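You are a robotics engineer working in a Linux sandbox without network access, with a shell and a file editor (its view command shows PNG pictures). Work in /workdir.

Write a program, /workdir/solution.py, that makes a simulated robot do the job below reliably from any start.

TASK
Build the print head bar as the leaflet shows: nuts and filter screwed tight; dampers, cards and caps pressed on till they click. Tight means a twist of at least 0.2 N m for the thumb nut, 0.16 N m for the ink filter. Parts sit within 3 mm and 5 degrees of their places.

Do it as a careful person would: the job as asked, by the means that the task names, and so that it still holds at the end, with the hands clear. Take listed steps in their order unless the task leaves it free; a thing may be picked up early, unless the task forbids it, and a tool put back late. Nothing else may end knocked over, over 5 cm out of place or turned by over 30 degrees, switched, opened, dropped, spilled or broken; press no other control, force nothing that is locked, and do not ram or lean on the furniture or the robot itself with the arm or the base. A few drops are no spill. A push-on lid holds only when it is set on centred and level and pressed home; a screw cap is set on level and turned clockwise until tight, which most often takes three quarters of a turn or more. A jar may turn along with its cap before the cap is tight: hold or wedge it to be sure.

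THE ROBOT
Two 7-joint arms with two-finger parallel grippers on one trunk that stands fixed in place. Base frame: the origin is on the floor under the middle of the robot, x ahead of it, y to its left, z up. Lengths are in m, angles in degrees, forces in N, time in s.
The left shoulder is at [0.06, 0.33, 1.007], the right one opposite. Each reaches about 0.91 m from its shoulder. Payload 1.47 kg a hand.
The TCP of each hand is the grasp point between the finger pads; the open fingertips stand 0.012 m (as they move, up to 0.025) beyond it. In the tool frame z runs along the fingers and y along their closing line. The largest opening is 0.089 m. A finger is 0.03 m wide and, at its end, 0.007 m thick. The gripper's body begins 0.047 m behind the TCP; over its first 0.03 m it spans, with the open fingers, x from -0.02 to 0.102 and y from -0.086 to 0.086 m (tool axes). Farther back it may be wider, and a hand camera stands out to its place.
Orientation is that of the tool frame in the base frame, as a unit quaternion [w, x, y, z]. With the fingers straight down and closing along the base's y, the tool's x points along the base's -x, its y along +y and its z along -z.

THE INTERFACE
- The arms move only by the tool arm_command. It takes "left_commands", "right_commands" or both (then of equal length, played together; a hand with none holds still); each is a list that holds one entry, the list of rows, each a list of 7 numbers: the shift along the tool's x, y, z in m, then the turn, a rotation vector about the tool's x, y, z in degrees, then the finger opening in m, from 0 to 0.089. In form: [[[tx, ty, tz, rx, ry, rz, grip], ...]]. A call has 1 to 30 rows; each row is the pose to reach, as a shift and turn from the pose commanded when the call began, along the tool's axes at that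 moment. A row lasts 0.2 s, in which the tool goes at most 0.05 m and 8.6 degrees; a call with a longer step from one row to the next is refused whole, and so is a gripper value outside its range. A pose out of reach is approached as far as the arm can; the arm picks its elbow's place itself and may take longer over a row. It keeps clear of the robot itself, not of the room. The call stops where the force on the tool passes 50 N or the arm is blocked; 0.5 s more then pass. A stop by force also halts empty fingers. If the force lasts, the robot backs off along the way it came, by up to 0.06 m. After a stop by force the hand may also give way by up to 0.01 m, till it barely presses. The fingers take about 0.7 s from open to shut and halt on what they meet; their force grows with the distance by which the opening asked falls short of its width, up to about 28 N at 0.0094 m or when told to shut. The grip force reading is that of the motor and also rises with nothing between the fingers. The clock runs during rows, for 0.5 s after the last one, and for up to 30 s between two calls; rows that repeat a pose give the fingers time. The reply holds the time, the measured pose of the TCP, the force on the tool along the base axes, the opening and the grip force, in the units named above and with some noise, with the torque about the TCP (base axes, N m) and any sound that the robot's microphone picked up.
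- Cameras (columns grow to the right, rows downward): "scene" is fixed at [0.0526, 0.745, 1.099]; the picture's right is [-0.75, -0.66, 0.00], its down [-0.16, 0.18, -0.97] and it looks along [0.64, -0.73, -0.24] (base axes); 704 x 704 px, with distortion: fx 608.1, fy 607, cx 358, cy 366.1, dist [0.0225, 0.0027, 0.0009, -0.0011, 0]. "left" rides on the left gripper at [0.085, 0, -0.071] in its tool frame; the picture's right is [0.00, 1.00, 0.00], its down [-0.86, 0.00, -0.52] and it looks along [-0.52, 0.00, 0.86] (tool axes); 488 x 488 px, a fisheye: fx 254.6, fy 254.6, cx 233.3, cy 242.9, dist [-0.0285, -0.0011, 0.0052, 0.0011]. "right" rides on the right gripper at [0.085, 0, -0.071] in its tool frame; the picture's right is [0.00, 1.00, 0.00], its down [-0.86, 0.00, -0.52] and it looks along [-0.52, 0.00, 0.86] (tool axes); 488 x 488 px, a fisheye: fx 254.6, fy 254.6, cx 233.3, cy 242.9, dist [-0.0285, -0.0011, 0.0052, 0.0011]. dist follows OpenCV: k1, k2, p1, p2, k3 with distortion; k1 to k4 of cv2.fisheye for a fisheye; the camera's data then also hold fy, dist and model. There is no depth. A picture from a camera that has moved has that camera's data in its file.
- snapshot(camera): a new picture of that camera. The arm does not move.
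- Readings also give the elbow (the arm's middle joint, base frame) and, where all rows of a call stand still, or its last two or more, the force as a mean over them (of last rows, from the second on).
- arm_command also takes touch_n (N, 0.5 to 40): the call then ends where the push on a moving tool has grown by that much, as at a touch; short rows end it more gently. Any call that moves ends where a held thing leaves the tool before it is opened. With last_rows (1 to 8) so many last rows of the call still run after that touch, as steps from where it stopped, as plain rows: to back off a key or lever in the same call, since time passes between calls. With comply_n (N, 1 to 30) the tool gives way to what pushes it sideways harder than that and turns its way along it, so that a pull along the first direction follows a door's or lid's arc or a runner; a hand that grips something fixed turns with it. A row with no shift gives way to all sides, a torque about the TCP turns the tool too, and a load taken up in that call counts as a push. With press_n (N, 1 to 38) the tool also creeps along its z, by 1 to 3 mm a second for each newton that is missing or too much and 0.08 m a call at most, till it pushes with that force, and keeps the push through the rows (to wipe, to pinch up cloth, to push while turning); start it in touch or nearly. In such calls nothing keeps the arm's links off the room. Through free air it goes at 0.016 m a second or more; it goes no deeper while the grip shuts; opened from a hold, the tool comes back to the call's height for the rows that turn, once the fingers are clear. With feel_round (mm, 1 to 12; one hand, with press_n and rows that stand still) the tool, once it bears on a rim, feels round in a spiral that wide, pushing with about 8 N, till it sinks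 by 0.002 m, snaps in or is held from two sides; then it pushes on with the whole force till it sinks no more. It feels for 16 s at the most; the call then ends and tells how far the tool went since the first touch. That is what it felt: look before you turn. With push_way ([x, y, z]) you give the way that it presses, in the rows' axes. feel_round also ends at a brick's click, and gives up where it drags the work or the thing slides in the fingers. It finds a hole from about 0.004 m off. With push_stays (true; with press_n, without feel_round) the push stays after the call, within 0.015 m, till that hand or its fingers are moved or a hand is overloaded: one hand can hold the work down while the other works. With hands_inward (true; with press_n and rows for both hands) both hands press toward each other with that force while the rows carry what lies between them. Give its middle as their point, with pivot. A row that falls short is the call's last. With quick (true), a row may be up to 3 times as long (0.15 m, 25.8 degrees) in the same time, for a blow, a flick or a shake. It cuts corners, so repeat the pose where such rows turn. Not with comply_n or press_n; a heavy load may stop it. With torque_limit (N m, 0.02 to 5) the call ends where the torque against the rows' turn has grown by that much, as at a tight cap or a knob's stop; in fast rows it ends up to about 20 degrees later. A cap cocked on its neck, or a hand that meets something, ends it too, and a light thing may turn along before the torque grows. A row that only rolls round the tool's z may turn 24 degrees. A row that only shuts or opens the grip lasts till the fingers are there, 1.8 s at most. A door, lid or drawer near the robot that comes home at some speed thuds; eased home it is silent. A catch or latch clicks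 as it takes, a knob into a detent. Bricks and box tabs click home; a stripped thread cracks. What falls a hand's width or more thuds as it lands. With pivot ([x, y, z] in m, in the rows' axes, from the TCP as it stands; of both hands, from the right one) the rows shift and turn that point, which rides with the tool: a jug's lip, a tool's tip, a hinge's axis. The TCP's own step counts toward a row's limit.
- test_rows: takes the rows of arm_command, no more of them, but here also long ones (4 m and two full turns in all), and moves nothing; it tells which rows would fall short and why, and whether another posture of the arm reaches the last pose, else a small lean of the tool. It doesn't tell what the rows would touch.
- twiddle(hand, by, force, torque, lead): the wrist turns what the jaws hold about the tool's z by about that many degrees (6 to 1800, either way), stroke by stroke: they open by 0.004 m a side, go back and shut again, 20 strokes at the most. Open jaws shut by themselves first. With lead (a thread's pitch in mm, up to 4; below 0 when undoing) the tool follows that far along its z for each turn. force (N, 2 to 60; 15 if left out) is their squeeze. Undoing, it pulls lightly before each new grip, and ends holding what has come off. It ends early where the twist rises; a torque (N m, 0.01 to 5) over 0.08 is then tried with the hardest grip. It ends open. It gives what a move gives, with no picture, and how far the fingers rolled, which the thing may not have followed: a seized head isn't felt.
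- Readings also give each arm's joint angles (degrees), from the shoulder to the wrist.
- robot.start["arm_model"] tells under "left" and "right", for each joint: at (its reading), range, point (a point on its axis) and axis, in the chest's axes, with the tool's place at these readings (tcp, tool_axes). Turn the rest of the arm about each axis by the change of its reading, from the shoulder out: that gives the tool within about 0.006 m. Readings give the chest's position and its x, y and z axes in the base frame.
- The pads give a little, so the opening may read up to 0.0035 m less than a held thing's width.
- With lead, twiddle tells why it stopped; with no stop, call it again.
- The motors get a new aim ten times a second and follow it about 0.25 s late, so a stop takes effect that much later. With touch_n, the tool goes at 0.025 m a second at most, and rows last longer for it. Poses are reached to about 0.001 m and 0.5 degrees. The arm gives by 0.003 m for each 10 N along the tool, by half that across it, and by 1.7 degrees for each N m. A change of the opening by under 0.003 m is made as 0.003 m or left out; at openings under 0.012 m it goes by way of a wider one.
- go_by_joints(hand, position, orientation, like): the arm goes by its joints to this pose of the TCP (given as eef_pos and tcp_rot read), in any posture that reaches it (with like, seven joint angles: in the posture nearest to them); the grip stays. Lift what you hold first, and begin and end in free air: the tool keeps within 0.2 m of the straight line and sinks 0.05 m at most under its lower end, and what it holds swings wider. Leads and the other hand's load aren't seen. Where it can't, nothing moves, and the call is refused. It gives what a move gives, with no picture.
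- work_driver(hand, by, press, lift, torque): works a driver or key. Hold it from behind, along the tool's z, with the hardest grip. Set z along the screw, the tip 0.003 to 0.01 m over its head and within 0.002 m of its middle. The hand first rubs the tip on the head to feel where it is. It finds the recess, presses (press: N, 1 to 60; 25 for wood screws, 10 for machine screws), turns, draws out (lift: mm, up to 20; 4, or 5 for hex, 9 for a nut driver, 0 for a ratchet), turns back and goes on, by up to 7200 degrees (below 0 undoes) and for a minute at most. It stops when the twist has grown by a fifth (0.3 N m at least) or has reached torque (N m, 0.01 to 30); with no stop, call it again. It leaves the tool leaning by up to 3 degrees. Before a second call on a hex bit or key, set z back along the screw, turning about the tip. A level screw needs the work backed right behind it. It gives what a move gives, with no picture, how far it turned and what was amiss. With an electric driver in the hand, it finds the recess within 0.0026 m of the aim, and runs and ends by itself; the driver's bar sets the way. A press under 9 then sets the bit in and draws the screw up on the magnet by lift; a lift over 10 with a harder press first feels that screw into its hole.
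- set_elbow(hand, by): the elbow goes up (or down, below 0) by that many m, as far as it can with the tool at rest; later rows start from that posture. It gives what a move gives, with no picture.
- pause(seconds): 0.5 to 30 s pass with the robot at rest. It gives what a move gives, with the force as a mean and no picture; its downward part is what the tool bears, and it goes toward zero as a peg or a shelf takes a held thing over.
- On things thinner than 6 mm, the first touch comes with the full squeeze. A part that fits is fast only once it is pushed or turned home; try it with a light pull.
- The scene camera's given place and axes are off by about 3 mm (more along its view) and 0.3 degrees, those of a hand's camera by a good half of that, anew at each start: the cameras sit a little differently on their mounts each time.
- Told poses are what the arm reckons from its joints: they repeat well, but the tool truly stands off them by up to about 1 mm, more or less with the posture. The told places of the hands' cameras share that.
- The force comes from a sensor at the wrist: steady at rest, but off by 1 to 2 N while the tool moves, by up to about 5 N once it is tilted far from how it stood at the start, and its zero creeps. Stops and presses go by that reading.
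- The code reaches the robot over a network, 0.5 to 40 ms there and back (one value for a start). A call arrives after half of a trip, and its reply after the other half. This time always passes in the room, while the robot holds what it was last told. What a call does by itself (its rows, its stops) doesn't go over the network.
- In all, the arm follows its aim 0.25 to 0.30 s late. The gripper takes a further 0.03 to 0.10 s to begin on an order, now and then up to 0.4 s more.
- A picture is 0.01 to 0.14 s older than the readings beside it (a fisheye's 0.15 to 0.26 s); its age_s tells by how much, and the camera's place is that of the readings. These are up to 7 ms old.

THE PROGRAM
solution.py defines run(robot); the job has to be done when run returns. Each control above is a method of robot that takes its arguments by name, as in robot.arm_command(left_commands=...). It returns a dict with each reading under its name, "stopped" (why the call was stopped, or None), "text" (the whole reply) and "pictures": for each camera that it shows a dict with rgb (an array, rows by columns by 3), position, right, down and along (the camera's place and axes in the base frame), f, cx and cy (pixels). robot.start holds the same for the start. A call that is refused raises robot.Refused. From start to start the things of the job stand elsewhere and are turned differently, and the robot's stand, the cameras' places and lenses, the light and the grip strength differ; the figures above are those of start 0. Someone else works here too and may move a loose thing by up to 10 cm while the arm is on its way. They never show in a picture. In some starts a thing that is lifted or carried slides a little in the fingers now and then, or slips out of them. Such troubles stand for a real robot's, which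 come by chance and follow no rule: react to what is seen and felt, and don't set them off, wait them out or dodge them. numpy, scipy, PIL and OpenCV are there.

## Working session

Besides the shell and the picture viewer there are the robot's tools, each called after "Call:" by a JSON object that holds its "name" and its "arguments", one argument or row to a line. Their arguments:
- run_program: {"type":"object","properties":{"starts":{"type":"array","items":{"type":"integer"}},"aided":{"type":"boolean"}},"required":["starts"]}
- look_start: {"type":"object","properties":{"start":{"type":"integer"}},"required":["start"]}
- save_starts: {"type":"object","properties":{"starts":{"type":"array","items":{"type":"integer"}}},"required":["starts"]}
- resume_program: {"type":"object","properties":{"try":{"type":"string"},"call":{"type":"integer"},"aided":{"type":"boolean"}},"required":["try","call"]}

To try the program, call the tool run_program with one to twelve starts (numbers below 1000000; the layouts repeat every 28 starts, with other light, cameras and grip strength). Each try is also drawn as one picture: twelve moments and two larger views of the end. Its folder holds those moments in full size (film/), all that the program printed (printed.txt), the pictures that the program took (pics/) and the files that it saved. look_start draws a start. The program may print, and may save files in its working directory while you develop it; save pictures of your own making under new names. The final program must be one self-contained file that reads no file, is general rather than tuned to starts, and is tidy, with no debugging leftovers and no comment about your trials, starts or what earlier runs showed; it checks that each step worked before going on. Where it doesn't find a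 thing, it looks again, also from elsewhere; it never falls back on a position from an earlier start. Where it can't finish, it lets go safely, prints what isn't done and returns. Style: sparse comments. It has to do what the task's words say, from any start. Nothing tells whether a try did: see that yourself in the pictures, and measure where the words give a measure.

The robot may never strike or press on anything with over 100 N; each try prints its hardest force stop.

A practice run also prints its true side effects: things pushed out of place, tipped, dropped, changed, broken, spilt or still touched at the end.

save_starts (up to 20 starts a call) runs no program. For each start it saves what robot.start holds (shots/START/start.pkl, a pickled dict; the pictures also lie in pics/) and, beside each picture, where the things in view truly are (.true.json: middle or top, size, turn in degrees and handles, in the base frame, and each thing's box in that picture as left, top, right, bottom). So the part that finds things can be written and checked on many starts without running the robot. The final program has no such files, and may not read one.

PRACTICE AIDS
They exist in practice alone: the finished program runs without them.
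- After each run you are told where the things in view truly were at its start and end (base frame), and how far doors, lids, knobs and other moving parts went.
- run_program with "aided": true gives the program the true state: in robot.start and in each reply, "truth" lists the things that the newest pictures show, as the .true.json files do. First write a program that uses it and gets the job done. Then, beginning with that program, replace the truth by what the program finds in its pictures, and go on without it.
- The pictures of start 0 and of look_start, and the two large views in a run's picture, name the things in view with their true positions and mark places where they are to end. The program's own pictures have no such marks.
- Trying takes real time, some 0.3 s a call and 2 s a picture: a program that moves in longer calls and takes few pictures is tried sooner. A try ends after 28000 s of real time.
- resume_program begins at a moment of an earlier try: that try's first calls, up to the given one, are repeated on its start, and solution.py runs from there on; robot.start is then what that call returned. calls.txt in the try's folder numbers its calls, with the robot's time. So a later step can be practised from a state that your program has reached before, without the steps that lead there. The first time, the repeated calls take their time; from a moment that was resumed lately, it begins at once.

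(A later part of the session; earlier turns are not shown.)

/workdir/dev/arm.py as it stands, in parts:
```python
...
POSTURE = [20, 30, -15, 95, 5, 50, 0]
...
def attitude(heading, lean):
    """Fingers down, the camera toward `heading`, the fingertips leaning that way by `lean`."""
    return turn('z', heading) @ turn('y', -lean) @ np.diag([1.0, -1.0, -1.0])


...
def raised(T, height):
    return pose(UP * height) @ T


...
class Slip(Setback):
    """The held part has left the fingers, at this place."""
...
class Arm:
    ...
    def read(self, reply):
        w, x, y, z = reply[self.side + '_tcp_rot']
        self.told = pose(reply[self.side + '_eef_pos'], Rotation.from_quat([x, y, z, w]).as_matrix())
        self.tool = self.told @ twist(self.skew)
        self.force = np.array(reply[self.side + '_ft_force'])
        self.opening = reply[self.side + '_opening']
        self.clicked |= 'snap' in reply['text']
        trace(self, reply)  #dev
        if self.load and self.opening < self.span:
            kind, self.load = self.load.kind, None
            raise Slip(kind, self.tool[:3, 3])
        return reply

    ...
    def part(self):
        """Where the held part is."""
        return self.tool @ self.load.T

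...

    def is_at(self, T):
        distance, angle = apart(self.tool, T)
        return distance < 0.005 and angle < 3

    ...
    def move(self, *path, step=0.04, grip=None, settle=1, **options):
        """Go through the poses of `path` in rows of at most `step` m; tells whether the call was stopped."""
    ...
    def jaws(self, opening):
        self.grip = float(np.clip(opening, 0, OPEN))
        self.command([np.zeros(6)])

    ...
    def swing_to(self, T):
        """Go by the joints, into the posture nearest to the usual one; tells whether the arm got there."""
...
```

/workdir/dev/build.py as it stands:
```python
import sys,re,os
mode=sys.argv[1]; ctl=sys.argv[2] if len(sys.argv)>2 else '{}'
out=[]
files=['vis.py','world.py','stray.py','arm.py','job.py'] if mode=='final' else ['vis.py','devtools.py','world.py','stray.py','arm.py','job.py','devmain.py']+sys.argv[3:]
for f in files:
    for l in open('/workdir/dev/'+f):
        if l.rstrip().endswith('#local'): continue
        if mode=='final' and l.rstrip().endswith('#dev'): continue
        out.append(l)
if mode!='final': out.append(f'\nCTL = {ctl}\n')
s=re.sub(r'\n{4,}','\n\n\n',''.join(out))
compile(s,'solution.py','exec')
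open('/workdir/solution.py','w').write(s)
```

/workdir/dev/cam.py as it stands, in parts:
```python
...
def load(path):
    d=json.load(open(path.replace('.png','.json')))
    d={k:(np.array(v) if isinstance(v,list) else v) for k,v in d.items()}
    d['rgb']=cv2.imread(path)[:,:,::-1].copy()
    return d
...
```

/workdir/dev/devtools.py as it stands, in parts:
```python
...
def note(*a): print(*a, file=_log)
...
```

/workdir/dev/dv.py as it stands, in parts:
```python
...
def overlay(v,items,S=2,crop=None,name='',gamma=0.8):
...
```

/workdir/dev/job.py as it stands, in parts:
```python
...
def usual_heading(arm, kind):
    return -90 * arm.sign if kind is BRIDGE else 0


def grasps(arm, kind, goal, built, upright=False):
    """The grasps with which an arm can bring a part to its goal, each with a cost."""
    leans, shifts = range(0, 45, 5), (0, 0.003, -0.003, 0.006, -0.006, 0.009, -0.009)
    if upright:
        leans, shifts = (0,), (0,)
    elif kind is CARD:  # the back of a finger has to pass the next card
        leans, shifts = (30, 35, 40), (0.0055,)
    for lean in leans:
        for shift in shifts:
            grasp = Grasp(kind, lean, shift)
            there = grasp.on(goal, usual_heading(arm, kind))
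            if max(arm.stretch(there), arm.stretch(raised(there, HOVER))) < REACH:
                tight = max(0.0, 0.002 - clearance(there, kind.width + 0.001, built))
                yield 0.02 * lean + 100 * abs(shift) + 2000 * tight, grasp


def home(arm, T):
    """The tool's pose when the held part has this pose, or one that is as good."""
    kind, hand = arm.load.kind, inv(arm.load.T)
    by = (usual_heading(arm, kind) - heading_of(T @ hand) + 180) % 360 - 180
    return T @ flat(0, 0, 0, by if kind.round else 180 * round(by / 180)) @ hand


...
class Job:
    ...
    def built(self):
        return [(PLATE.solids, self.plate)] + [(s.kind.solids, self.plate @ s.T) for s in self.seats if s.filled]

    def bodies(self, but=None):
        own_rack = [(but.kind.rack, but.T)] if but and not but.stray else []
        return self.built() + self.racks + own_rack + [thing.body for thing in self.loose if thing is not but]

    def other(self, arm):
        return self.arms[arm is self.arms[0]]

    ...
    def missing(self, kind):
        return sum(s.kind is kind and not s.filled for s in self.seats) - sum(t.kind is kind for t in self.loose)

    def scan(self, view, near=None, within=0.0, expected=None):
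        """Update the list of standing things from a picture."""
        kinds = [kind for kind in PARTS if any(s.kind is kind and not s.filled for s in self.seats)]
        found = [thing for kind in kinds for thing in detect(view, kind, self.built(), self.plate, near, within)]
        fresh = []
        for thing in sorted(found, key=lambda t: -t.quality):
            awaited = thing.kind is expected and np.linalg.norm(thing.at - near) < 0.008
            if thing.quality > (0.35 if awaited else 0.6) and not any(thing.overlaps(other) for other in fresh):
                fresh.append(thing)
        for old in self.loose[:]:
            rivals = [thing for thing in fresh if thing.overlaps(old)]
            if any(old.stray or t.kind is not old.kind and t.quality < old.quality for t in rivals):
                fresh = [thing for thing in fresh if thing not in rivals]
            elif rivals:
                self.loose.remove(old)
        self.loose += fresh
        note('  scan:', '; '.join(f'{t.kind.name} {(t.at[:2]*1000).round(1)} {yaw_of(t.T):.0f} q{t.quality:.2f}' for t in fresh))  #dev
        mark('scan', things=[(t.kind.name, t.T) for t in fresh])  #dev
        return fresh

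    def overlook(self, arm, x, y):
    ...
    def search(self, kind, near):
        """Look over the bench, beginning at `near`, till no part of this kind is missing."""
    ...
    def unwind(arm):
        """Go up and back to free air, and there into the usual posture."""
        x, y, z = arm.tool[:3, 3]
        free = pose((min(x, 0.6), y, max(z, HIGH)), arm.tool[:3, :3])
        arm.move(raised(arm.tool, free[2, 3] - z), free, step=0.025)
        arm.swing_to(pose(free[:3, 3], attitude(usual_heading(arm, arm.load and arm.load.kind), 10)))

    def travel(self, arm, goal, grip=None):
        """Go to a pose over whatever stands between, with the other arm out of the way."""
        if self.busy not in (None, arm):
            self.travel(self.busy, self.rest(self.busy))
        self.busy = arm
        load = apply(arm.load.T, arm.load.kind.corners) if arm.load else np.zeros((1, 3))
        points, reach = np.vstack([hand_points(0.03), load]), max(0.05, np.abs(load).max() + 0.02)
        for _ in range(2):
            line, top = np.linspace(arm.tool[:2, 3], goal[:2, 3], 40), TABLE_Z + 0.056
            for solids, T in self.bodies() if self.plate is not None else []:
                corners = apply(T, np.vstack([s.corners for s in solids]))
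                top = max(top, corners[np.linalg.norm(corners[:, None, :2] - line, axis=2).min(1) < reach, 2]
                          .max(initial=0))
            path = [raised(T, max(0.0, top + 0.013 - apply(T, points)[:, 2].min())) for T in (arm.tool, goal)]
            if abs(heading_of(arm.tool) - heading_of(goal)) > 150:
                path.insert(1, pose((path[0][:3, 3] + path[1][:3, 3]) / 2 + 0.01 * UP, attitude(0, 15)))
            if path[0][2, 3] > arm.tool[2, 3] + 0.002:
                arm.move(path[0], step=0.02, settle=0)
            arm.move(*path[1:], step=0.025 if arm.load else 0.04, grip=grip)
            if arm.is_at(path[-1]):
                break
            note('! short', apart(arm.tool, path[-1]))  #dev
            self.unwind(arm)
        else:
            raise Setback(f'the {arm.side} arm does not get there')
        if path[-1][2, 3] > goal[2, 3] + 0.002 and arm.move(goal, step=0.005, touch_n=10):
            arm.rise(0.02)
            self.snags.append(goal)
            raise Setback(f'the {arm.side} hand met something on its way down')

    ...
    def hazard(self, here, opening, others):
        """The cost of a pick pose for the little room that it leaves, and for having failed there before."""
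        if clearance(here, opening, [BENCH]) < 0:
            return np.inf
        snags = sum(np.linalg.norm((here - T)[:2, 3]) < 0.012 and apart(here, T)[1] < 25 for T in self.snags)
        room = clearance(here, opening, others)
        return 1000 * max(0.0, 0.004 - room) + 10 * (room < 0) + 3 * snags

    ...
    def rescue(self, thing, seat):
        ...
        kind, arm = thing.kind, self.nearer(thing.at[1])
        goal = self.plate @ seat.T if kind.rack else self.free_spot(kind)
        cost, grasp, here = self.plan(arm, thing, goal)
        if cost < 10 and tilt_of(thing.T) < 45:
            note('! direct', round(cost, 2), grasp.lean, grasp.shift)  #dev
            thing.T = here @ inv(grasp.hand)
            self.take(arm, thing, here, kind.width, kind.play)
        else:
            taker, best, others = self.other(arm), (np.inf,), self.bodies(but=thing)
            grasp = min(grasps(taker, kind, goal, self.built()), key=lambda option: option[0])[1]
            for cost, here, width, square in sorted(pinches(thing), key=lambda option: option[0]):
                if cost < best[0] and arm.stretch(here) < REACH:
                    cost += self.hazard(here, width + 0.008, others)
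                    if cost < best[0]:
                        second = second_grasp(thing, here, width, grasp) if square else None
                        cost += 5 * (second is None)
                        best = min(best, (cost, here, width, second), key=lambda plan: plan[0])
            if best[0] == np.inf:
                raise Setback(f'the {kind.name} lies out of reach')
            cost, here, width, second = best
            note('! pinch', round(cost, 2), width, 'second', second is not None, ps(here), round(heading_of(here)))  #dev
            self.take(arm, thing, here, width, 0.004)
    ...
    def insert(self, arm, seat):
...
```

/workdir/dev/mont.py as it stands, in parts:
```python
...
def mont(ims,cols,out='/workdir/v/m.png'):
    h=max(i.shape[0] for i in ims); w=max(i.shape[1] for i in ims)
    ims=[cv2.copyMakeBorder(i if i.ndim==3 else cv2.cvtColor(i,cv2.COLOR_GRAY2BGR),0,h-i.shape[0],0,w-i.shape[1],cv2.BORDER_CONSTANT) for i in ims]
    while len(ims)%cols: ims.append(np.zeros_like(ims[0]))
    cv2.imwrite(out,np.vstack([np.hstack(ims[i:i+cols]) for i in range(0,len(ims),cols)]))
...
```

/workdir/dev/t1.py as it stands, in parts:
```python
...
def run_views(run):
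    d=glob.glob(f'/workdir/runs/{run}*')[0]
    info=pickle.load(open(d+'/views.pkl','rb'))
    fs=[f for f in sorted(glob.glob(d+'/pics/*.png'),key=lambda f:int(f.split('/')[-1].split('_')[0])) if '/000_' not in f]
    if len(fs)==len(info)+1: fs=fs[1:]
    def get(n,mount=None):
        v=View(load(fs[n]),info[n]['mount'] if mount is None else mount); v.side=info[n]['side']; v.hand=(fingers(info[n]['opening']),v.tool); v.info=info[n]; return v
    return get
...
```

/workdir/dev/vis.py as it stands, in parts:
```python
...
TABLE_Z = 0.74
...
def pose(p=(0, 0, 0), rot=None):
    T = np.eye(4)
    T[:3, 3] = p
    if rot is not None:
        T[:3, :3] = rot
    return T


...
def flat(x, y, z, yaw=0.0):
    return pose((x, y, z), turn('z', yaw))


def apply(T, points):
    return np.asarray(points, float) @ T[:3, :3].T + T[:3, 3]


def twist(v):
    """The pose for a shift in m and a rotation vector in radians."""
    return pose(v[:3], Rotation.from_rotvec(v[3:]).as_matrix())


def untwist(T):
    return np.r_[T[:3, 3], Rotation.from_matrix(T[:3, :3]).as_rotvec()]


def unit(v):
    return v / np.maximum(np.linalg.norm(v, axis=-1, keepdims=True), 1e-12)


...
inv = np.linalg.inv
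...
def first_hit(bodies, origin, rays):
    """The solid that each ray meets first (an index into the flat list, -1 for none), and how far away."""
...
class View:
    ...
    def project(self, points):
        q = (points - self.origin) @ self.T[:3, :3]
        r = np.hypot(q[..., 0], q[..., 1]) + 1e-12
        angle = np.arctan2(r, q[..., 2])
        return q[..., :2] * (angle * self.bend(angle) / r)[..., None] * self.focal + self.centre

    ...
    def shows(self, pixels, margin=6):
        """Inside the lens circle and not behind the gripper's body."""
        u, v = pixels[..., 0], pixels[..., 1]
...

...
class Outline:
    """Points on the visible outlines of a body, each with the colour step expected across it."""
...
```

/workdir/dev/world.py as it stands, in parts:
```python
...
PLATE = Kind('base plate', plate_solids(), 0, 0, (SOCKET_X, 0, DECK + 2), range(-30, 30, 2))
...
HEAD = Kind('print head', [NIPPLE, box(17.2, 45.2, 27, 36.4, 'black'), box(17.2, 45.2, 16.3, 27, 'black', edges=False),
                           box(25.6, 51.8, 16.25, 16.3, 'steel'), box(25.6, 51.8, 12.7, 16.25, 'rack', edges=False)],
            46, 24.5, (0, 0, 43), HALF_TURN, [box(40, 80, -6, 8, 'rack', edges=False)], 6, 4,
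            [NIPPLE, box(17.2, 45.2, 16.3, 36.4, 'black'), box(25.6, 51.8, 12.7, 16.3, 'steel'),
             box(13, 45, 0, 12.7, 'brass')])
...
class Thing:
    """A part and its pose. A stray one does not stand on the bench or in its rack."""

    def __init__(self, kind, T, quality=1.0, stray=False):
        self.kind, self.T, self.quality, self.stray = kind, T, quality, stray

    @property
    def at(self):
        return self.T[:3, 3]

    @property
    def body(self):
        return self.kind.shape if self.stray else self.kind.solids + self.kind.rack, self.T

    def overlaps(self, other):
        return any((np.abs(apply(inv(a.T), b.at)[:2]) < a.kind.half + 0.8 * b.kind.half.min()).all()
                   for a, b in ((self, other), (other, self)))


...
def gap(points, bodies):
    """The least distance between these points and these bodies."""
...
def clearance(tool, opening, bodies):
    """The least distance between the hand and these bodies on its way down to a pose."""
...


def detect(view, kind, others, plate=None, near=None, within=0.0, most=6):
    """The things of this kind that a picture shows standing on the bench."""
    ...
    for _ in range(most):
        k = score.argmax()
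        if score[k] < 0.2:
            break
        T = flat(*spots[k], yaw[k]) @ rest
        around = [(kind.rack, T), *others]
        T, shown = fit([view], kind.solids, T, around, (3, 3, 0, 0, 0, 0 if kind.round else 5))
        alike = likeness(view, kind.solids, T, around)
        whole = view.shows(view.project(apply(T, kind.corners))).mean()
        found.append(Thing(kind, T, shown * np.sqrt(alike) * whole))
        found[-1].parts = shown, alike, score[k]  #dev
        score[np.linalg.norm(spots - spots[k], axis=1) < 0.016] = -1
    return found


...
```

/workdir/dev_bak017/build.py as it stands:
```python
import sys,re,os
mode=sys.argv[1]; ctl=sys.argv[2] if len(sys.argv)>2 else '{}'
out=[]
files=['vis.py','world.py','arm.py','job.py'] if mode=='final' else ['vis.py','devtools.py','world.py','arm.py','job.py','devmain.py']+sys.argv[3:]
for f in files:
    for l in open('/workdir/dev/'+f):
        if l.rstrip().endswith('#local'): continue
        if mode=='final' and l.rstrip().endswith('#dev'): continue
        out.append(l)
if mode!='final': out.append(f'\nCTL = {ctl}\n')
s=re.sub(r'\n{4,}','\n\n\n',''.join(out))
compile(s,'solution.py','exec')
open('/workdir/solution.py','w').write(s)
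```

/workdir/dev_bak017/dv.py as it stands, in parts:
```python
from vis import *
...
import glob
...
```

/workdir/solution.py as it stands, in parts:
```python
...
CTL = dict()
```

```bash
cd /workdir/dev; python3 sm.py 023 | cut -c1-170 | awk '/^#/{printf "\n"} {printf "%s | ", $0}' | sed -E 's/ +/ /g' | cut -c1-1500
```

```text
# 023_start13 | 0 head c36 P1.25/10/0 13.2 0.2 l=0.2 | 1 head c59 P1.05/0/0 0.3 l=0.3 | 2 head c81 P1.41/10/0 -0.5 l=-0.5 | 3 head c102 P0.0/0/0 -0.6 l=-0.6 | 4 brid c124 P0.2/10/0 19.9 -0.0 l=-0.0 | 5 nut c148 P0.0/0/0 7.0 l=7.0 tw1090 tw900 tw183T | 6 nut c176 P0.0/0/0 | 6 nut c190 P0.0/0/0 6.6 r=6.6 tw1050 tw900 tw246T | 7 damp c220 P1.98/15/-9 1.4 snap18N l=-0.1 | 8 damp c251 P1.0/5/-9 1.3 snap18N l=0.2 | 9 damp c279 P1.1/10/9 4.5 2.4 snap15N l=-0.1 | 10 damp c310 P0.9/0/9 1.1 snap18N l=0.1 | 11 card c338 P3.18/30/6 5.1 snap13N r=-2.7 | 12 card c368 P7.13/30/6 5.7 snap13N r=-2.0 | 13 card c399 P6.97/30/6 4.3 snap12N r=-2.2 | 14 card c429 P4.85/30/6 5.4 snap14N r=-2.3 | 15 cap c460 P0.0/0/0 3.1 snap11N r=1.6 | 16 cap c487 P0.0/0/0 2.7 snap11N r=1.5 | 17 sens c513 P0.0/0/0 2.0 r=2.0 | 18 heat c535 P0.0/0/0 1.3 r=1.3 | 19 filt c557 P0.0/0/0 5.4 l=5.4 tw1049T | 
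# 023_start14 | 0 head c36 P1.4/40/6 13.2 0.5 l=0.5 | 1 head c59 P1.4/40/6 0.2 l=0.1 | 2 head c84 P0.2/10/0 [the print head is not where it was c88] | 2 head c88 {study print head at 0.490,0.216 pics 19: [404. 120. 747.] [0.05 0.86 0.5 ] q0.07 [0.1 0.44]} P1.9/10/0 REACH {short (np.float64(0.061314987590051405), np.fl | 2 head c111 {study print head at 0.525,-0.061 pics 23: [525. -61. 740.] [ 0. -0.01 1. ] q0.76 [0.97 0.62]} {direct 0.0 0 0} {inspect [-0.03 -1.5 -1.01] [-1.7 -0.4 | 3 head c153 P0.1/5/0 0.5 l=0.5 | 4 brid c175 P0.1/5/0 REACH {short (np.float64(0.014544408442462414), np.float64(0.5251806792672867))} {refused it found no way there; nothing moved} {short (np.float64(0 | 4 brid c189 P0.1/5/0 REACH {short (np.float64(0.01876520528963343), np.float64(0.3426673237843678))} {refused it found no way there; nothing moved} {short (np.float64(0. | 4 brid c210 P0.1/5/0 REACH {short (np.float64(0.018309503054118444), np.float64(0.4066210488242698))} {refused it found no way there; nothing moved} {short (np.float64(0 | 4 brid c231 P0.1/5/0 REACH {short (np.float64(0.018739102175328672), np.float64(0.10553754749628894))} {refused it found no way there; nothing moved} {short (np.float64( | 4 brid c252 P0.1/5/0 REACH {short (np.float64(0.018988448253409847), np.float64(0.3174080754768684))} {refused it found no way there; nothing moved} {short (np.float64(0 | 4 brid c273 P0.1/5/0 REACH {short (np.float64(0.01837829660914155), np.float64(0.4827696141024705))} {refused it found n
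# 023_start15 | 0 head c36 P1.4/40/6 0.9 l=0.9 | 1 head c57 P1.4/40/6 0.8 l=0.8 | 2 head c82 P2.0/10/0 0.6 l=0.6 | 3 head c104 P0.2/10/0 1.1 l=1.1 | 4 brid c125 P0.1/5/0 1.0 l=1.0 | 5 nut c146 P0.0/0/0 7.4 l=7.4 tw1080 tw910 tw182T | 6 nut c174 P0.0/0/0 | 6 nut c188 P0.0/0/0 7.9 r=7.9 tw1050 tw900 tw230T | 7 damp c218 P1.42/15/-9 1.8 snap17N l=0.1 | 8 damp c247 P1.0/5/-9 2.2 snap16N l=1.2 | 9 damp c275 P1.1/10/9 1.9 snap16N l=0.4 | 10 damp c303 P0.9/0/9 2.1 snap17N l=1.1 | 11 card c331 P3.28/30/6 4.8 snap13N r=-1.7 | 12 card c361 P6.93/30/6 4.8 snap14N r=-1.9 | 13 card c392 P7.44/30/6 6.3 snap13N r=-1.9 | 14 card c423 P4.85/30/6 6.4 snap14N r=-1.6 | 15 cap c454 P0.3/0/0 2.6 snap11N r=1.6 | 16 cap c481 P0.6/0/0 2.5 snap12N r=1.5 | 17 sens c507 P0.0/0/0 1.4 r=1.4 | 18 heat c529 P0.0/0/0 1.8 r=1.8 | 19 filt c551 P0.0/0/0 | 19 filt c566 P0.0/0/0 5.5 l=5.5 tw1048T | 
# 023_start16 | 0 head c36 P1.4/40/6 -0.1 l=-0.1 | 1 head c57 P1.4/40/6 12.9 0.2 l=0.2 | 2 head c84 P1.61/10/0 0.1 l=0.1 | 3 head c106 P0.1/5/0 0.1 l=0.1 | 4 brid c128 P0.1/5/0 0.5 l=0.5 | 5 nut c149 P0.0/0/0 7.0 l=7.0 tw1090 tw900 tw184T | 6 nut c177 P0.0/0/0 | 6 nut c191 P0.0/0/0 7.3 r=7.3 tw1050 tw900 tw208T | 7 damp c221 P2.14/15/-9 2.1 snap18N l=0.8 | 8 damp c252 P1.0/5/-9 2.2 snap17N l=0.6 | 9 damp c280 P1.1/10/9 1.7 snap17N l=-0.1 | 10 damp c309 P0.9/0/9 1.8 snap19N l=0.8 | 11 card c338 P3.4/30/6 4.6 snap13N r=-2.6 | 12 card c368 P7.0/30/6 6.4 snap13N r=-2.1 | 13 card c400 P7.15/30/6 5.5 snap13N r=-1.8 | 14 card c431 P4.85/30/6 6.1 NOSNAP13N 4.1 snap15N r=-2.7 | 15 cap c469 P0.0/0/0 2.7 snap11N r=1.5 | 16 cap c496 P0.6/0/6 [the red cap is not where it was c500] | 16 cap c500 {study red cap at 0.599,-0.034 pics 62: [ 486. -128. 795.] [-0.32 -0.6 -0.74] q0.02 [0.1 0.07]} P0.0/0/0 2.7 snap12N r=1.5 | 17 sens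 c535 P0.0/0/0 1.7 r=1.7 | 18 heat c557 P0.0/0/0 1.1 r=1.1 | 19 filt c579 P0.0/0/0 4.9 l=4.9 tw1051T | 
```

```bash
cd /workdir/dev; sed -i 's/note(.! short., apart(arm.tool, path\[-1\]))/note("! short", np.round(apart(arm.tool, path[-1]), 3))/' job.py; awk -v a=98 -v b=112 '/^    \[/{n=substr($1,2)+0} n>=a&&n<=b' ../runs/023_start14/log.txt | sed -E 's/ F=.*w=/ w=/; s/  +/ /g' | cut -c1-330; echo; awk -v a=180 -v b=190 '/^    \[/{n=substr($1,2)+0} n>=a&&n<=b' ../runs/023_start14/log.txt | sed -E 's/ F=.*w=/ w=/; s/  +/ /g' | cut -c1-330
```

```text
 [98] t=169.3 l p=[767. 362.6 845.5] w=54.1 g=0.0 j=[ 152 -56 -137 69 -40 59 17] 
 [99] t=170.5 l p=[766.7 362.7 845.6] w=54.1 g=0.0 j=[ 152 -56 -137 69 -40 59 17] 
 [100] picture 22
 scan: print head [767.3 427.5] 1 q0.95; print head [768.9 361.8] 1 q0.87
plan 1.9 10 0 [764.9 361.7 793. ] yaw -179.0 tilt 10.0 1 0.588
 [101] t=171.8 l p=[765.6 361.6 835.9] w=54.1 g=0.0 j=[ 151 -56 -137 70 -41 58 17] 
 [102] t=173.1 l p=[765.2 361.4 822.5] w=54.1 g=0.1 j=[ 151 -57 -137 70 -41 57 18] 
 [103] t=175.8 l p=[765.1 362.2 793.2] w=54.1 g=0.1 j=[ 152 -60 -138 70 -43 54 19] 
tool off [ 0.18 -0.5 -0.18] [ 0.3 -0.2 0.2]
 [104] t=177.3 l p=[764.9 362.5 793.5] w=46.1 g=27.6 j=[ 152 -60 -138 71 -43 54 19] 
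 [105] t=179.0 l p=[764.7 362.2 813.4] w=46.1 g=28.1 j=[ 151 -58 -137 70 -43 56 18] 
 [106] t=180.1 l p=[764.4 362.5 858. ] w=46.1 g=27.5 j=[ 152 -54 -136 69 -40 61 17] 
 [107] t=184.0 l p=[684.4 -7. 857.4] w=46.1 g=27.9 j=[175 -80 -90 62 -90 89 57] left hand out of reach, approached as far as the arm can: row 16 (row 16: joint 1 at its end (1 is at the shoulder); short by 0.012 m and 0.0 degrees)
! short (np.float64(0.061314987590051405), np.float64(0.34651687817123233))
 [108] t=184.8 l p=[684.3 -6.3 865.4] w=46.1 g=27.5 j=[176 -79 -92 61 -88 89 57] left hand out of reach, approached as far as the arm can: row 1 (row 1: joint 1 at its end (1 is at the shoulder); short by 0.015 m and 0.0 degrees)
! refused it found no way there; nothing moved
 [110] t=185.5 l p=[683.4 -6.5 865.2] w=46.1 g=27.3 j=[175 -78 -92 62 -88 89 57] left hand out of reach, approached as far as the arm can: row 1 (row 1: joint 1 at its end (1 is at the shoulder); short by 0.02 m and 0.0 degrees)
! short (np.float64(0.06191883402190155), np.float64(0.728525832938608))
 [111] t=186.2 l p=[683.7 -5.2 875.9] w=46.1 g=27.8 j=[176 -78 -91 61 -87 90 57] left hand out of reach, approached as far as the arm can: row 1 (row 1: joint 1 at its end (1 is at the shoulder); short by 0.011 m and 0.0 degrees)
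! refused it found no way there; nothing moved
SETBACK the left arm does not get there
==== seat 2 print head t=186.2
 STATE 112

 [180] t=299.7 l p=[529.3 60.6 807.3] w=27.2 g=0.0 j=[145 -67 -99 109 -69 70 -12] 
 [181] t=301.8 l p=[529.5 61.2 788.9] w=27.2 g=0.1 j=[ 146 -68 -101 109 -71 67 -11] 
tool off [-0.2 0.1 0.23] [ 0. 0.3 -0.1]
 [182] t=302.7 l p=[529.6 61.1 788.9] w=14.7 g=27.8 j=[ 146 -68 -101 110 -71 67 -11] 
 [183] t=304.5 l p=[530.4 61.2 809.1] w=14.7 g=27.6 j=[145 -67 -99 109 -69 69 -12] 
 [184] t=305.6 l p=[529.5 61.3 859.3] w=14.7 g=27.9 j=[144 -63 -94 108 -64 73 -13] 
 [185] t=307.5 l p=[675.7 6.4 860.3] w=14.7 g=27.9 j=[176 -80 -91 55 -77 91 -39] left hand out of reach, approached as far as the arm can: row 7 (row 7: joint 1 at its end (1 is at the shoulder); short by 0.014 m and 1.0 degrees)
! short (np.float64(0.014544408442462414), np.float64(0.5251806792672867))
 [186] t=308.2 l p=[676.8 8.4 870.5] w=14.7 g=27.6 j=[175 -77 -94 55 -74 90 -39] left hand out of reach, approached as far as the arm can: row 1 (row 1: joint 1 at its end (1 is at the shoulder); short by 0.011 m and 0.0 degrees)
! refused it found no way there; nothing moved
 [188] t=308.9 l p=[677.2 8.9 870.9] w=14.7 g=27.9 j=[175 -78 -92 55 -76 91 -39] left hand out of reach, approached as far as the arm can: row 1 (row 1: joint 1 at its end (1 is at the shoulder); short by 0.017 m and 1.0 degrees)
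! short (np.float64(0.017947909346375964), np.float64(1.1341733246701369))
 [189] t=309.7 l p=[678.1 10.5 879.8] w=14.7 g=27.9 j=[176 -77 -92 54 -75 91 -39] left hand out of reach, approached as far as the arm can: row 1 (row 1: joint 1 at its end (1 is at the shoulder); short by 0.01 m and 0.0 degrees)
! refused it found no way there; nothing moved
SETBACK the left arm does not get there
==== seat 4 clamp bridge t=309.7
 STATE 190
```

```bash
cd /workdir/dev; awk -v a=1 -v b=98 '/^    \[/{n=substr($1,2)+0} n>=a&&n<=b' ../runs/023_start14/log.txt | grep ' l p=' | sed -E 's/ F=.*j=/ j=/; s/  +/ /g' | cut -c1-100 | awk 'NR<14 || NR%6==0 || NR>62'; python3 - <<'E'
import pickle
s=pickle.load(open('/workdir/shots/0/start.pkl','rb'))
for side in ('left','right'):
    m=s['arm_model'][side]
    print(side, [ (j['range']) for j in m['joints']] if 'joints' in m else m)
E
cat > jr.py <<'E'
# jr.py RUN: range of each joint per side and seat
import sys,glob,re,numpy as np
for d in sorted(glob.glob(f'/workdir/runs/{sys.argv[1]}*')):
    J={'l':[],'r':[]}
    for l in open(d+'/log.txt'):
        m=re.match(r'    \[(\d+)\] t=\S+ (.) .* j=\[([^]]*)\]',l)
        if m: J[m[2]].append(np.array(m[3].split(),int))
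    for s in J: print(d[-11:],s,np.min(J[s],0),np.max(J[s],0))
E
python3 jr.py 023
```

```text
 [2] t=7.4 l p=[600. 330.6 959.7] j=[ 10 1 -10 124 0 35 0] 
 [22] t=48.9 l p=[628.7 -1.2 901.5] j=[ 33 28 -1 95 -16 40 44] 
 [23] t=50.1 l p=[628.7 -0.7 901.4] j=[ 33 28 -1 95 -16 40 44] 
 [25] t=52.5 l p=[660.1 50.2 881. ] j=[ 6 35 22 89 -5 45 -35] 
 [26] t=53.7 l p=[660. 50.2 880.8] j=[ 6 35 22 89 -5 45 -35] 
 [28] t=57.6 l p=[660.7 -20.1 880. ] j=[ 38 55 -10 50 -2 76 93] 
 [29] t=58.8 l p=[660.7 -19.9 879.8] j=[ 38 55 -10 50 -2 76 93] 
 [31] t=66.3 l p=[534.3 270.5 919.2] j=[ 18 -2 -11 130 -2 42 9] 
 [32] t=67.5 l p=[534.4 270.4 919.2] j=[ 18 -2 -11 130 -2 42 9] 
 [34] t=72.4 l p=[670.7 310.8 920.2] j=[ 13 18 -12 109 4 34 -1] 
 [35] t=73.7 l p=[670.4 310.4 920.6] j=[ 13 18 -12 109 4 34 -1] 
 [37] t=78.6 l p=[676.3 228.4 845.5] j=[ 33 28 -24 125 -3 -9 19] 
 [38] t=79.8 l p=[676.8 227.7 845. ] j=[ 33 28 -24 125 -3 -9 19] 
 [44] t=89.1 l p=[751. 229. 813.6] j=[ 22 41 -15 106 -3 -6 18] 
 [51] t=98.2 l p=[688.3 -21.7 818.9] j=[ 62 50 -36 96 0 10 44] 
 [57] t=108.8 l p=[687.3 -22. 837. ] j=[ 62 48 -37 96 0 10 44] 
 [65] t=118.5 l p=[675.9 293.5 844.4] j=[ 14 25 -8 127 13 -12 -5] 
 [72] t=128.9 l p=[749.8 294.7 855.6] j=[ 11 34 -7 109 12 -3 -4] 
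 [79] t=137.7 l p=[687.4 65.9 817.4] j=[ 58 44 -34 108 17 0 21] 
 [86] t=148.8 l p=[487.1 215.6 844.4] j=[ 66 1 -51 142 -5 27 20] 
 [95] t=161.4 l p=[489.6 217. 885. ] j=[111 -28 -91 128 -34 57 -30] 
left {'at': [35.3, -26.98, -15.77, 122.43, -7.13, 83.72, -158.07], 'range': [[-175.0, 175.0], [-116.0, 118.0], [-175.0, 175.0], [-3.0, 181.0], [-175.0, 175.0], [-95.0, 178.0], [-175.0, 175.0]], 'point': [[0.06, 0.33, 0.0], [0.06, 0.33, 0.0], [-0.0485, 0.4068, 0.2611], [-0.0035, 0.3924, 0.284], [0.3237, 0.2709, 0.323], [0.3237, 0.2709, 0.323], [0.3941, 0.2425, 0.226]], 'axis': [[0.0, 0.0, -1.0], [0.5779, 0.8161, 0.0], [0.3702, -0.2621, -0.8912], [0.3584, 0.9254, -0.1233], [-0.9219, 0.3717, 0.1094], [0.3739, 0.9275, 0.0], [0.0001, 0.0, 1.0]], 'slides': [False, False, False, False, False, False, False], 'tcp': [0.3941, 0.2425, 0.0762], 'tool_axes': [[-1.0, 0.0004, 0.0001], [0.0004, 1.0, 0.0], [-0.0001, 0.0, -1.0]]}
right {'at': [46.57, -8.94, -17.22, 110.56, -2.65, 77.98, -149.82], 'range': [[-175.0, 175.0], [-116.0, 118.0], [-175.0, 175.0], [-3.0, 181.0], [-175.0, 175.0], [-95.0, 178.0], [-175.0, 175.0]], 'point': [[0.06, -0.33, 0.0], [0.06, -0.33, 0.0], [0.0287, -0.3631, 0.2894], [0.074, -0.3378, 0.2972], [0.3796, -0.1648, 0.3017], [0.3796, -0.1648, 0.3017], [0.4453, -0.1266, 0.2048]], 'axis': [[0.0, 0.0, 1.0], [-0.7262, 0.6874, 0.0], [-0.1069, -0.1129, 0.9878], [-0.4927, 0.869, 0.046], [0.8461, 0.4907, -0.208], [-0.5015, 0.8651, 0.0009], [-0.0001, 0.0009, -1.0]], 'slides': [False, False, False, False, False, False, False], 'tcp': [0.4453, -0.1264, 0.055], 'tool_axes': [[-1.0, 0.0013, 0.0001], [0.0013, 1.0, 0.0009], [-0.0001, 0.0009, -1.0]]}
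023_start13 l [  -6  -30  -53   49  -29   23 -160] [ 65  59  33 130  22  81  92]
023_start13 r [   7  -12  -46   50  -15    5 -142] [ 60  65  20 130  96  83 159]
023_start14 l [   6  -98 -138   50  -90  -12 -153] [176  55  22 153  18  92  93]
023_start14 r [  -6   -2  -16   51  -36   25 -146] [ 39  54  20 139   5  76 100]
023_start15 l [ -37  -15  -54   49  -28  -13 -159] [ 75  65  52 135  91  76 133]
023_start15 r [   0   -2  -30   49  -16    3 -147] [ 45  57  24 130  21  77 159]
023_start16 l [  -2  -37  -37   50  -28   -8 -159] [ 62  59  33 130  15  81  95]
023_start16 r [  -8  -12  -30   49  -35    0 -141] [ 43  57  23 136  21  78 159]
```

```bash
cd /workdir/dev; grep -ho "print head \[ *4[0-9.]* [^;]*" ../runs/019*/log.txt ../runs/023*/log.txt; grep -h "scan" ../runs/023*/log.txt ../runs/019*/log.txt | tr ';' '\n' | sed 's/  scan://' | awk '{q=substr($NF,2); if (q+0<0.72 && q+0>0) print}' | sort | awk '{printf "%s |", $0}' | sed -E 's/ +/ /g' | cut -c1-2500
```

```text
print head [ 466.4 -165.5] -90 q0.67
print head [489.5 216. ] -0 q0.86
 blue cap [ 663.7 -296.8] 0 q0.63 | blue cap [ 663.8 -299.1] -0 q0.70 | blue cap [ 664.6 -297.1] -0 q0.63 | blue cap [ 665.3 -297.2] -0 q0.62 | clamp bridge [530.3 57.4] -81 q0.68 | clamp bridge [565.5 88.2] -77 q0.64 | clamp bridge [575. 14.9] -84 q0.63 | clamp bridge [579.9 37.2] 88 q0.70 | clamp bridge [580.6 36.7] 88 q0.70 | clamp bridge [581.1 37.7] 88 q0.69 | clamp bridge [581.3 37.4] 88 q0.66 | driver card [ 696.2 -211.5] 10 q0.67 | driver card [ 707.4 -296.3] 20 q0.67 | driver card [ 717.9 -204.1] 24 q0.65 | driver card [ 718.6 -356.8] 9 q0.70 | driver card [ 728. -242.2] 35 q0.64 | driver card [ 728.2 -236. ] 35 q0.68 | driver card [ 728.3 -235.8] 35 q0.63 | driver card [ 742.1 -360.3] -15 q0.68 | driver card [ 757.4 -233.4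] 25 q0.67 | ink damper [536.3 258.2] -0 q0.71 | ink damper [537.1 352. ] 0 q0.69 | ink damper [537.4 352.8] 0 q0.69 | ink damper [629.9 168.9] 0 q0.70 | ink damper [640.5 159.9] 0 q0.64 | ink damper [642.3 157.5] -0 q0.62 | ink damper [700.5 436.3] -0 q0.69 | ink damper [700.7 437.3] -0 q0.70 | level sensor [ 540.7 -350.5] -0 q0.64 | level sensor [ 541.8 -352.6] -0 q0.68 | level sensor [ 542.3 -350.4] -0 q0.67 | print head [ 466.4 -165.5] -90 q0.67 | print head [730.3 365.5] -8 q0.70 | print head [762.1 307. ] -25 q0.61 | red cap [599.7 -36.1] 0 q0.63 | thumb nut [532.2 345. ] -0 q0.71 | thumb nut [534.2 313.4] -0 q0.68 | thumb nut [534.6 313.6] 0 q0.69 | thumb nut [576. 304.4] 0 q0.69 |
```

```bash
cd /workdir/dev; grep -n -B3 "489.5 216" ../runs/023_start14/log.txt | grep picture; grep -n -B3 "466.4 -165.5\] -90" ../runs/019_start13/log.txt | grep picture; python3 - <<'E'
from t1 import *
import re
ims=[]
for run,pat in (('023_start14','489.5 216'),('019_start13','466.4 -165.5] -90')):
    n=None
    for l in open(f'/workdir/runs/{run}/log.txt'):
        m=re.search(r'picture (\d+)',l)
        if m: n=int(m[1])
        if 'scan' in l and pat in l: break
    v=run_views(run)(n); items=[]
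    for tag,kw in v.info['marks']:
        for nm,T in kw['things']:
            if nm=='print head' and T[0,3]<0.52: items.append((Outline(v,HEAD.solids,T,[v.hand]),T))
    ims.append(overlay(v,items,2,(0,100,488,420),'',gamma=.65))
mont([cv2.resize(i,None,fx=.75,fy=.75) for i in ims],2)
E
```

```text
17-    [14] picture 3
17-    [12] picture 4
```

View /workdir/v/m.png

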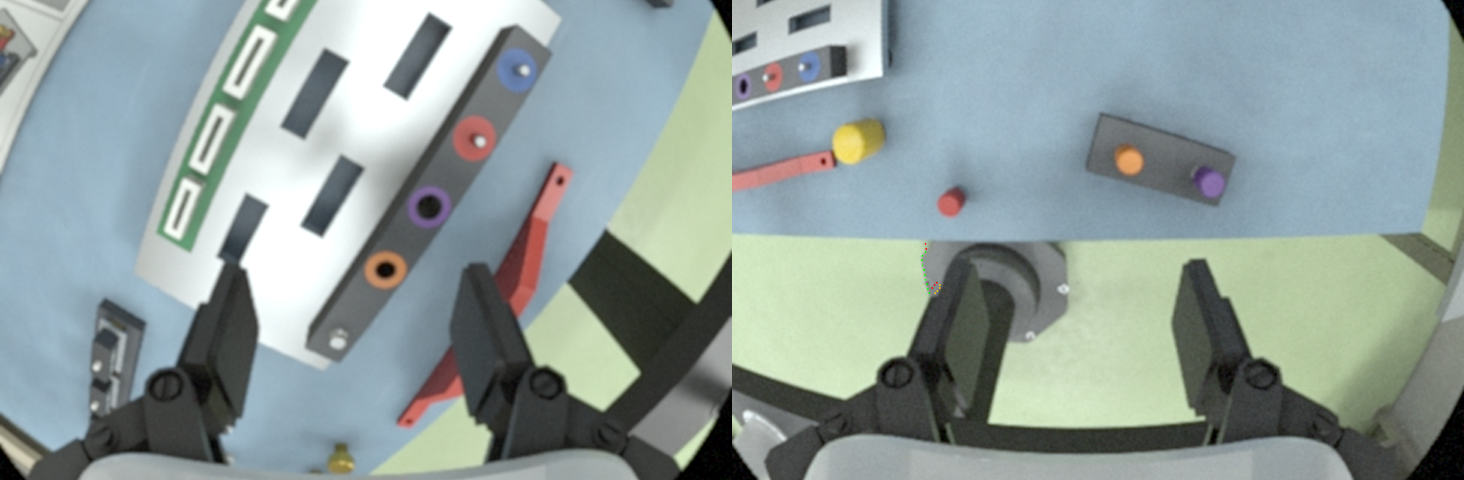

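```bash
cd /workdir/dev; python3 - <<'E'
s=open('world.py').read()
s=s.replace("""        whole = view.shows(view.project(apply(T, kind.corners))).mean()
""","""        corners = apply(T, kind.corners)
        bare = first_hit([view.hand], view.origin, unit(corners - view.origin))[0] < 0
        whole = (view.shows(view.project(corners)) * (0.4 + 0.6 * bare)).mean()
""")
open('world.py','w').write(s)
s=open('arm.py').read()
s=s.replace("""        self.opening = reply[self.side + '_opening']
""","""        self.opening = reply[self.side + '_opening']
        self.joints = reply[self.side + '_joint angles']
""")
s=s.replace("""    def is_at(self, T):""","""    @property
    def wound(self):
        \"\"\"Whether the shoulder has drifted toward the ends of its joints.\"\"\"
        return max(abs(self.joints[k] - POSTURE[k]) for k in (0, 2)) > 75

    def is_at(self, T):""")
open('arm.py','w').write(s)
s=open('job.py').read()
s=s.replace("""        arm.swing_to(pose(free[:3, 3], attitude(usual_heading(arm, arm.load and arm.load.kind), 10)))
""","""        rot = attitude(usual_heading(arm, arm.load and arm.load.kind), 10)
        if not arm.swing_to(pose(free[:3, 3], rot)):
            folded = pose((0.5, 0.3 * arm.sign, free[2, 3]), rot)
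            arm.move(folded, step=0.025)
            arm.swing_to(folded)
""")
s=s.replace("""        self.busy = arm
        load =""","""        self.busy = arm
        if arm.wound:
            note('! wound', arm.joints)  #dev
            self.unwind(arm)
        load =""")
s=s.replace("yield 0.02 * lean + 100","yield 0.02 * (1 + (kind is HEAD)) * lean + 100")
s=s.replace("""        self.loose += fresh
""","""        self.loose += fresh
        for thing in sorted(self.loose, key=lambda t: t.quality):
            if self.missing(thing.kind) < 0 and thing.quality < 0.75 and not thing.stray and thing not in fresh:
                self.loose.remove(thing)
""")
open('job.py','w').write(s)
E
python3 - <<'E'
import sys; sys.path.insert(0,'/workdir/dev')
from t1 import *
for run,n in (('023_start14',1),('019_start13',4),('023_start14',6)):
    v=run_views(run)(n)
    print([( (t.at[:2]*1000).round(), round(t.quality,2)) for t in detect(v,HEAD,[(PLATE.solids,flat(.69,0,.74))],flat(.69,0,.74)) if t.quality>.3])
E
python3 build.py dev "dict(resume=('023_start14',190),until=5)"
```

```text
[(array([773., 231.]), np.float64(0.84))]
[]
[(array([772., 231.]), np.float64(0.83))]
```

Call:
{"name": "resume_program", "arguments": {
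  "try": "023_start14",
  "call": 190
}}

```text
start 14: the program ran to its end; ended at 377 s after 34 calls; force stops 0; side effects: none; picture: runs/024_start14/film.png
truly, at the start (base frame, m): print head middle [0.768, 0.428, 0.768], turned -89.0 degrees; print head middle [0.769, 0.362, 0.768], turned -89.0 degrees; print head middle [0.77, 0.296, 0.768], turned -89.0 degrees; print head middle [0.772, 0.23, 0.768], turned -89.0 degrees; clamp bridge middle [0.53, 0.059, 0.757], turned -81.0 degrees; ink heater middle [0.565, -0.236, 0.768], turned -80.0 degrees; level sensor middle [0.575, -0.291, 0.766], turned -80.0 degrees; ink damper middle [0.701, 0.437, 0.752], turned -64.0 degrees; ink damper middle [0.628, 0.344, 0.752], turned -65.0 degrees; ink damper middle [0.653, 0.264, 0.752], turned -93.0 degrees; ink damper middle [0.682, 0.193, 0.752], turned -100.0 degrees; thumb nut middle [0.534, 0.314, 0.755], turned -123.0 degrees; thumb nut middle [0.539, 0.249, 0.755], turned -97.0 degrees; driver card middle [0.734, -0.19, 0.77], turned -62.0 degrees; driver card middle [0.757, -0.232, 0.77], turned -62.0 degrees; driver card middle [0.779, -0.275, 0.77], turned -62.0 degrees
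truly, at the end (base frame, m): print head middle [0.673, 0.021, 0.776], turned -90.0 degrees; print head middle [0.673, -0.066, 0.776], turned -90.0 degrees; print head middle [0.708, 0.066, 0.776], turned -90.0 degrees; print head middle [0.708, -0.022, 0.776], turned -90.0 degrees; clamp bridge middle [0.69, 0.0, 0.789], turned -90.0 degrees; ink heater middle [0.565, -0.236, 0.768], turned -80.0 degrees; level sensor middle [0.575, -0.291, 0.766], turned -80.0 degrees; ink damper middle [0.701, 0.437, 0.752], turned -64.0 degrees; ink damper middle [0.628, 0.344, 0.752], turned -65.0 degrees; ink damper middle [0.653, 0.264, 0.752], turned -93.0 degrees; ink damper middle [0.682, 0.193, 0.752], turned -100.0 degrees; thumb nut middle [0.534, 0.314, 0.755], turned -123.0 degrees; thumb nut middle [0.539, 0.249, 0.755], turned -97.0 degrees; driver card middle [0.734, -0.19, 0.77], turned -62.0 degrees; driver card middle [0.757, -0.232, 0.77], turned -62.0 degrees; driver card middle [0.779, -0.275, 0.77], turned -62.0 degrees
unfilled [5, 6, 7, 8, 9, 10, 11, 12, 13, 14, 15, 16, 17, 18, 19]
```

```bash
cd /workdir/dev; head -22 ../runs/024_start14/log.txt | sed -E 's/ F=.*w=/ w=/; s/  +/ /g' | cut -c1-150; python3 sm.py 024; grep -h "^seated" ../runs/023*/log.txt | awk '{print $(NF-1), $NF}' | tr '\n' '|'
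```

```text
 [0] t=319.2 l p=[549.4 -4.2 785.9] w=24.3 g=0.1 j=[157 -80 -96 96 -78 78 -18] 
 [0] t=319.2 r p=[ 581.4 -399.8 958. ] w=51.8 g=0.1 j=[ -6 2 -2 121 3 43 -10] 
 [191] t=320.2 l p=[548.8 -3.2 785.8] w=24.3 g=0.0 j=[157 -80 -96 96 -78 77 -18] 
 [192] t=321.2 r p=[ 581.6 -399.8 957.7] w=51.8 g=0.0 j=[ -6 2 -2 121 3 43 -10] 
==== seat 4 clamp bridge t=321.2
 STATE 192
! wound [157.2, -79.8, -96.2, 95.9, -78.5, 77.4, -18.1]
 [193] t=323.6 l p=[549.1 -2.8 950.1] w=15.4 g=28.2 j=[159 -68 -84 87 -66 91 -21] 
! refused it found no way there; nothing moved
 [195] t=326.9 l p=[499.7 299.6 949.7] w=14.7 g=27.4 j=[105 -81 -68 119 -64 97 -40] 
 [196] t=328.4 l p=[499.9 300.3 950.3] w=14.7 g=28.1 j=[ 90 -40 -78 124 -32 67 -62] 
 [197] t=331.7 l p=[549.5 -1.6 859.8] w=14.7 g=27.8 j=[ 165 -46 -118 97 -41 61 -32] 
 [198] t=334.9 l p=[550.7 -0.4 801.4] w=14.7 g=27.3 j=[ 167 -50 -123 99 -45 54 -30] 
 [199] t=337.7 l p=[550.6 -1. 791.1] w=14.7 g=27.3 j=[ 168 -52 -124 98 -46 54 -30] stopped in row 12 (left hand): the force on the tool changed by as 
 [200] t=338.6 l p=[550.5 -1. 791.1] w=24.3 g=0.1 j=[ 168 -52 -124 98 -46 54 -30] 
 [201] t=340.3 l p=[550.5 -0.8 826.3] w=24.3 g=0.0 j=[ 166 -49 -121 98 -44 57 -31] 
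plan 0.1 5 0 [550.4 -1.3 789.2] yaw 90.0 tilt 5.0 -90 0.505
! wound [165.8, -48.9, -120.6, 97.7, -43.9, 57.3, -30.8]
 [202] t=342.7 l p=[549.9 -1.5 949.5] w=24.3 g=0.1 j=[ 163 -41 -112 90 -35 71 -35] 
 [203] t=345.7 l p=[550.1 -1.2 950.1] w=24.3 g=0.0 j=[ 46 18 -12 99 -3 55 37] 
 [204] t=347.0 l p=[550.1 -1. 844.5] w=27.5 g=0.0 j=[41 31 -8 96 5 54 31] 
 [205] t=348.2 l p=[550.2 -1.1 844.7] w=27.5 g=0.0 j=[41 31 -8 96 5 54 31] 
# 024_start14
 4 brid c192 {wound [157.2, -79.8, -96.2, 95.9, -78.5, 77.4, -18.1]} {refused it found no way there; nothing moved} P0.1/5/0 {wound [165.8, -48.9, -120.6, 97.7, -43.9, 57.3, -30.8]} P0.1/5/0 0.7 l=0.7
 5 nut c224
1.0 0.85|0.74 0.71|0.71 0.87|0.94 0.68|0.89 0.93|0.82 0.89|0.81 0.93|0.9 0.88|0.98 0.87|0.82 0.77|0.73 0.6|0.81 0.86|0.83 0.93|0.75 0.92|0.79 0.89|0.77 0.97|0.95 0.95|1.0 0.94|1.0 0.98|0.9 0.99|1.0 0.98|1.0 0.98|0.35 0.78|0.81 0.67|1.0 1.0|1.0 0.99|0.66 0.9|0.75 0.88|0.68 0.95|0.81 0.88|0.86 0.86|0.98 0.93|0.95 0.95|0.82 0.78|0.74 0.67|0.75 0.89|0.74 0.89|0.83 0.98|0.84 0.89|0.85 1.0|0.89 0.96|0.99 0.94|1.0 0.98|0.93 1.0|1.0 0.99|1.0 0.98|0.76 0.93|0.77 0.68|0.7 0.91|0.86 0.88|0.85 0.87|0.95 0.94|0.97 0.87|0.8 0.77|0.67 0.64|0.93 0.91|0.8 0.91|0.91 0.94|0.82 0.91|0.75 1.0|0.89 0.95|1.0 0.92|1.0 0.98|0.93 1.0|
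```

```bash
cd /workdir/dev; python3 - <<'E'
s=open('job.py').read()
s=s.replace("""            folded = pose((0.5, 0.3 * arm.sign, free[2, 3]), rot)
            arm.move(folded, step=0.025)
            arm.swing_to(folded)
""","""            arm.move(pose((0.52, 0.3 * arm.sign, free[2, 3]), rot), step=0.025)
            arm.swing_to(pose((0.6, 0.3 * arm.sign, free[2, 3]), rot))
""")
s=s.replace("""            taker, best, others = self.other(arm), (np.inf,), self.bodies(but=thing)
""","""            taker, best, others = self.other(arm), (np.inf,), self.bodies(but=thing)
            nozzles = [(HEAD.shape[-1:], thing.T)] * (kind is HEAD)
""")
s=s.replace("""                    cost += self.hazard(here, width + 0.008, others)
""","""                    cost += self.hazard(here, width + 0.008, others) + 20 * (clearance(here, width, nozzles) < 0.002)
""")
open('job.py','w').write(s)
s=open('arm.py').read()
s=s.replace("for k in (0, 2)) > 75","for k in (0, 2)) > 68")
open('arm.py','w').write(s)
E
cat > hkd.py <<'E'
def drop_test(job, st):
    start = job.robot.start
    seed = int(np.asarray(start['pictures']['left']['rgb'], np.int64).sum()) + CTL.get('salt', 0)
    rng = np.random.default_rng(seed)
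    groups = CTL['groups']; g = seed % len(groups)
    CTL['only'], drops = groups[g]; drops = list(drops)
    print('group', g, os.getcwd()[-30:])
    orig = Job.aim
    def aim(self, arm, seat):
        k = _SEATS.index(seat)
        if k in drops:
            drops.remove(k)
            goal, a, f = home(arm, self.plate @ seat.T), arm.tool, rng.uniform(*CTL.get('frac', (0, 0.95)))
            def at(f):
                T = pose((goal[:3, 3] - a[:3, 3]) * f) @ a @ twist(np.r_[0, 0, 0, untwist(inv(a) @ goal)[3:] * f])
                low = apply(T @ arm.load.T, arm.load.kind.corners)[:, 2].min()
                over = gap(apply(T @ arm.load.T, arm.load.kind.corners) * (1, 1, 0) + (0, 0, 0.76), self.built()[:1]) < 0.04
                return raised(T, TABLE_Z + (0.095 if over else 0.072) - low)
            self.travel(arm, at(f))
            nxt = at(min(1, f + 0.03 / np.linalg.norm((goal - a)[:2, 3]))); nxt[2, 3] = arm.tool[2, 3]
            note(f'! DROP f={f:.2f} at', (arm.part[:3, 3] * 1000).round())
            load, arm.load = arm.load, None
            arm.move(nxt, step=0.011, settle=0, grip=arm.opening + 0.008)
            arm.jaws(0)
            raise Slip(load.kind, arm.tool[:3, 3])
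        return orig(self, arm, seat)
    Job.aim = aim
E
python3 build.py dev "dict(hook='drop_test',tries=7,limit=1700,groups=[([0,1,2,3,4],[0,1,2,4]),([11,12,15,16],[11,12,15,16]),([17,18,19,11],[17,18,19,11]),(list(range(9)),[4,5,7,8])])" hkd.py
```

```text
(no output)
```

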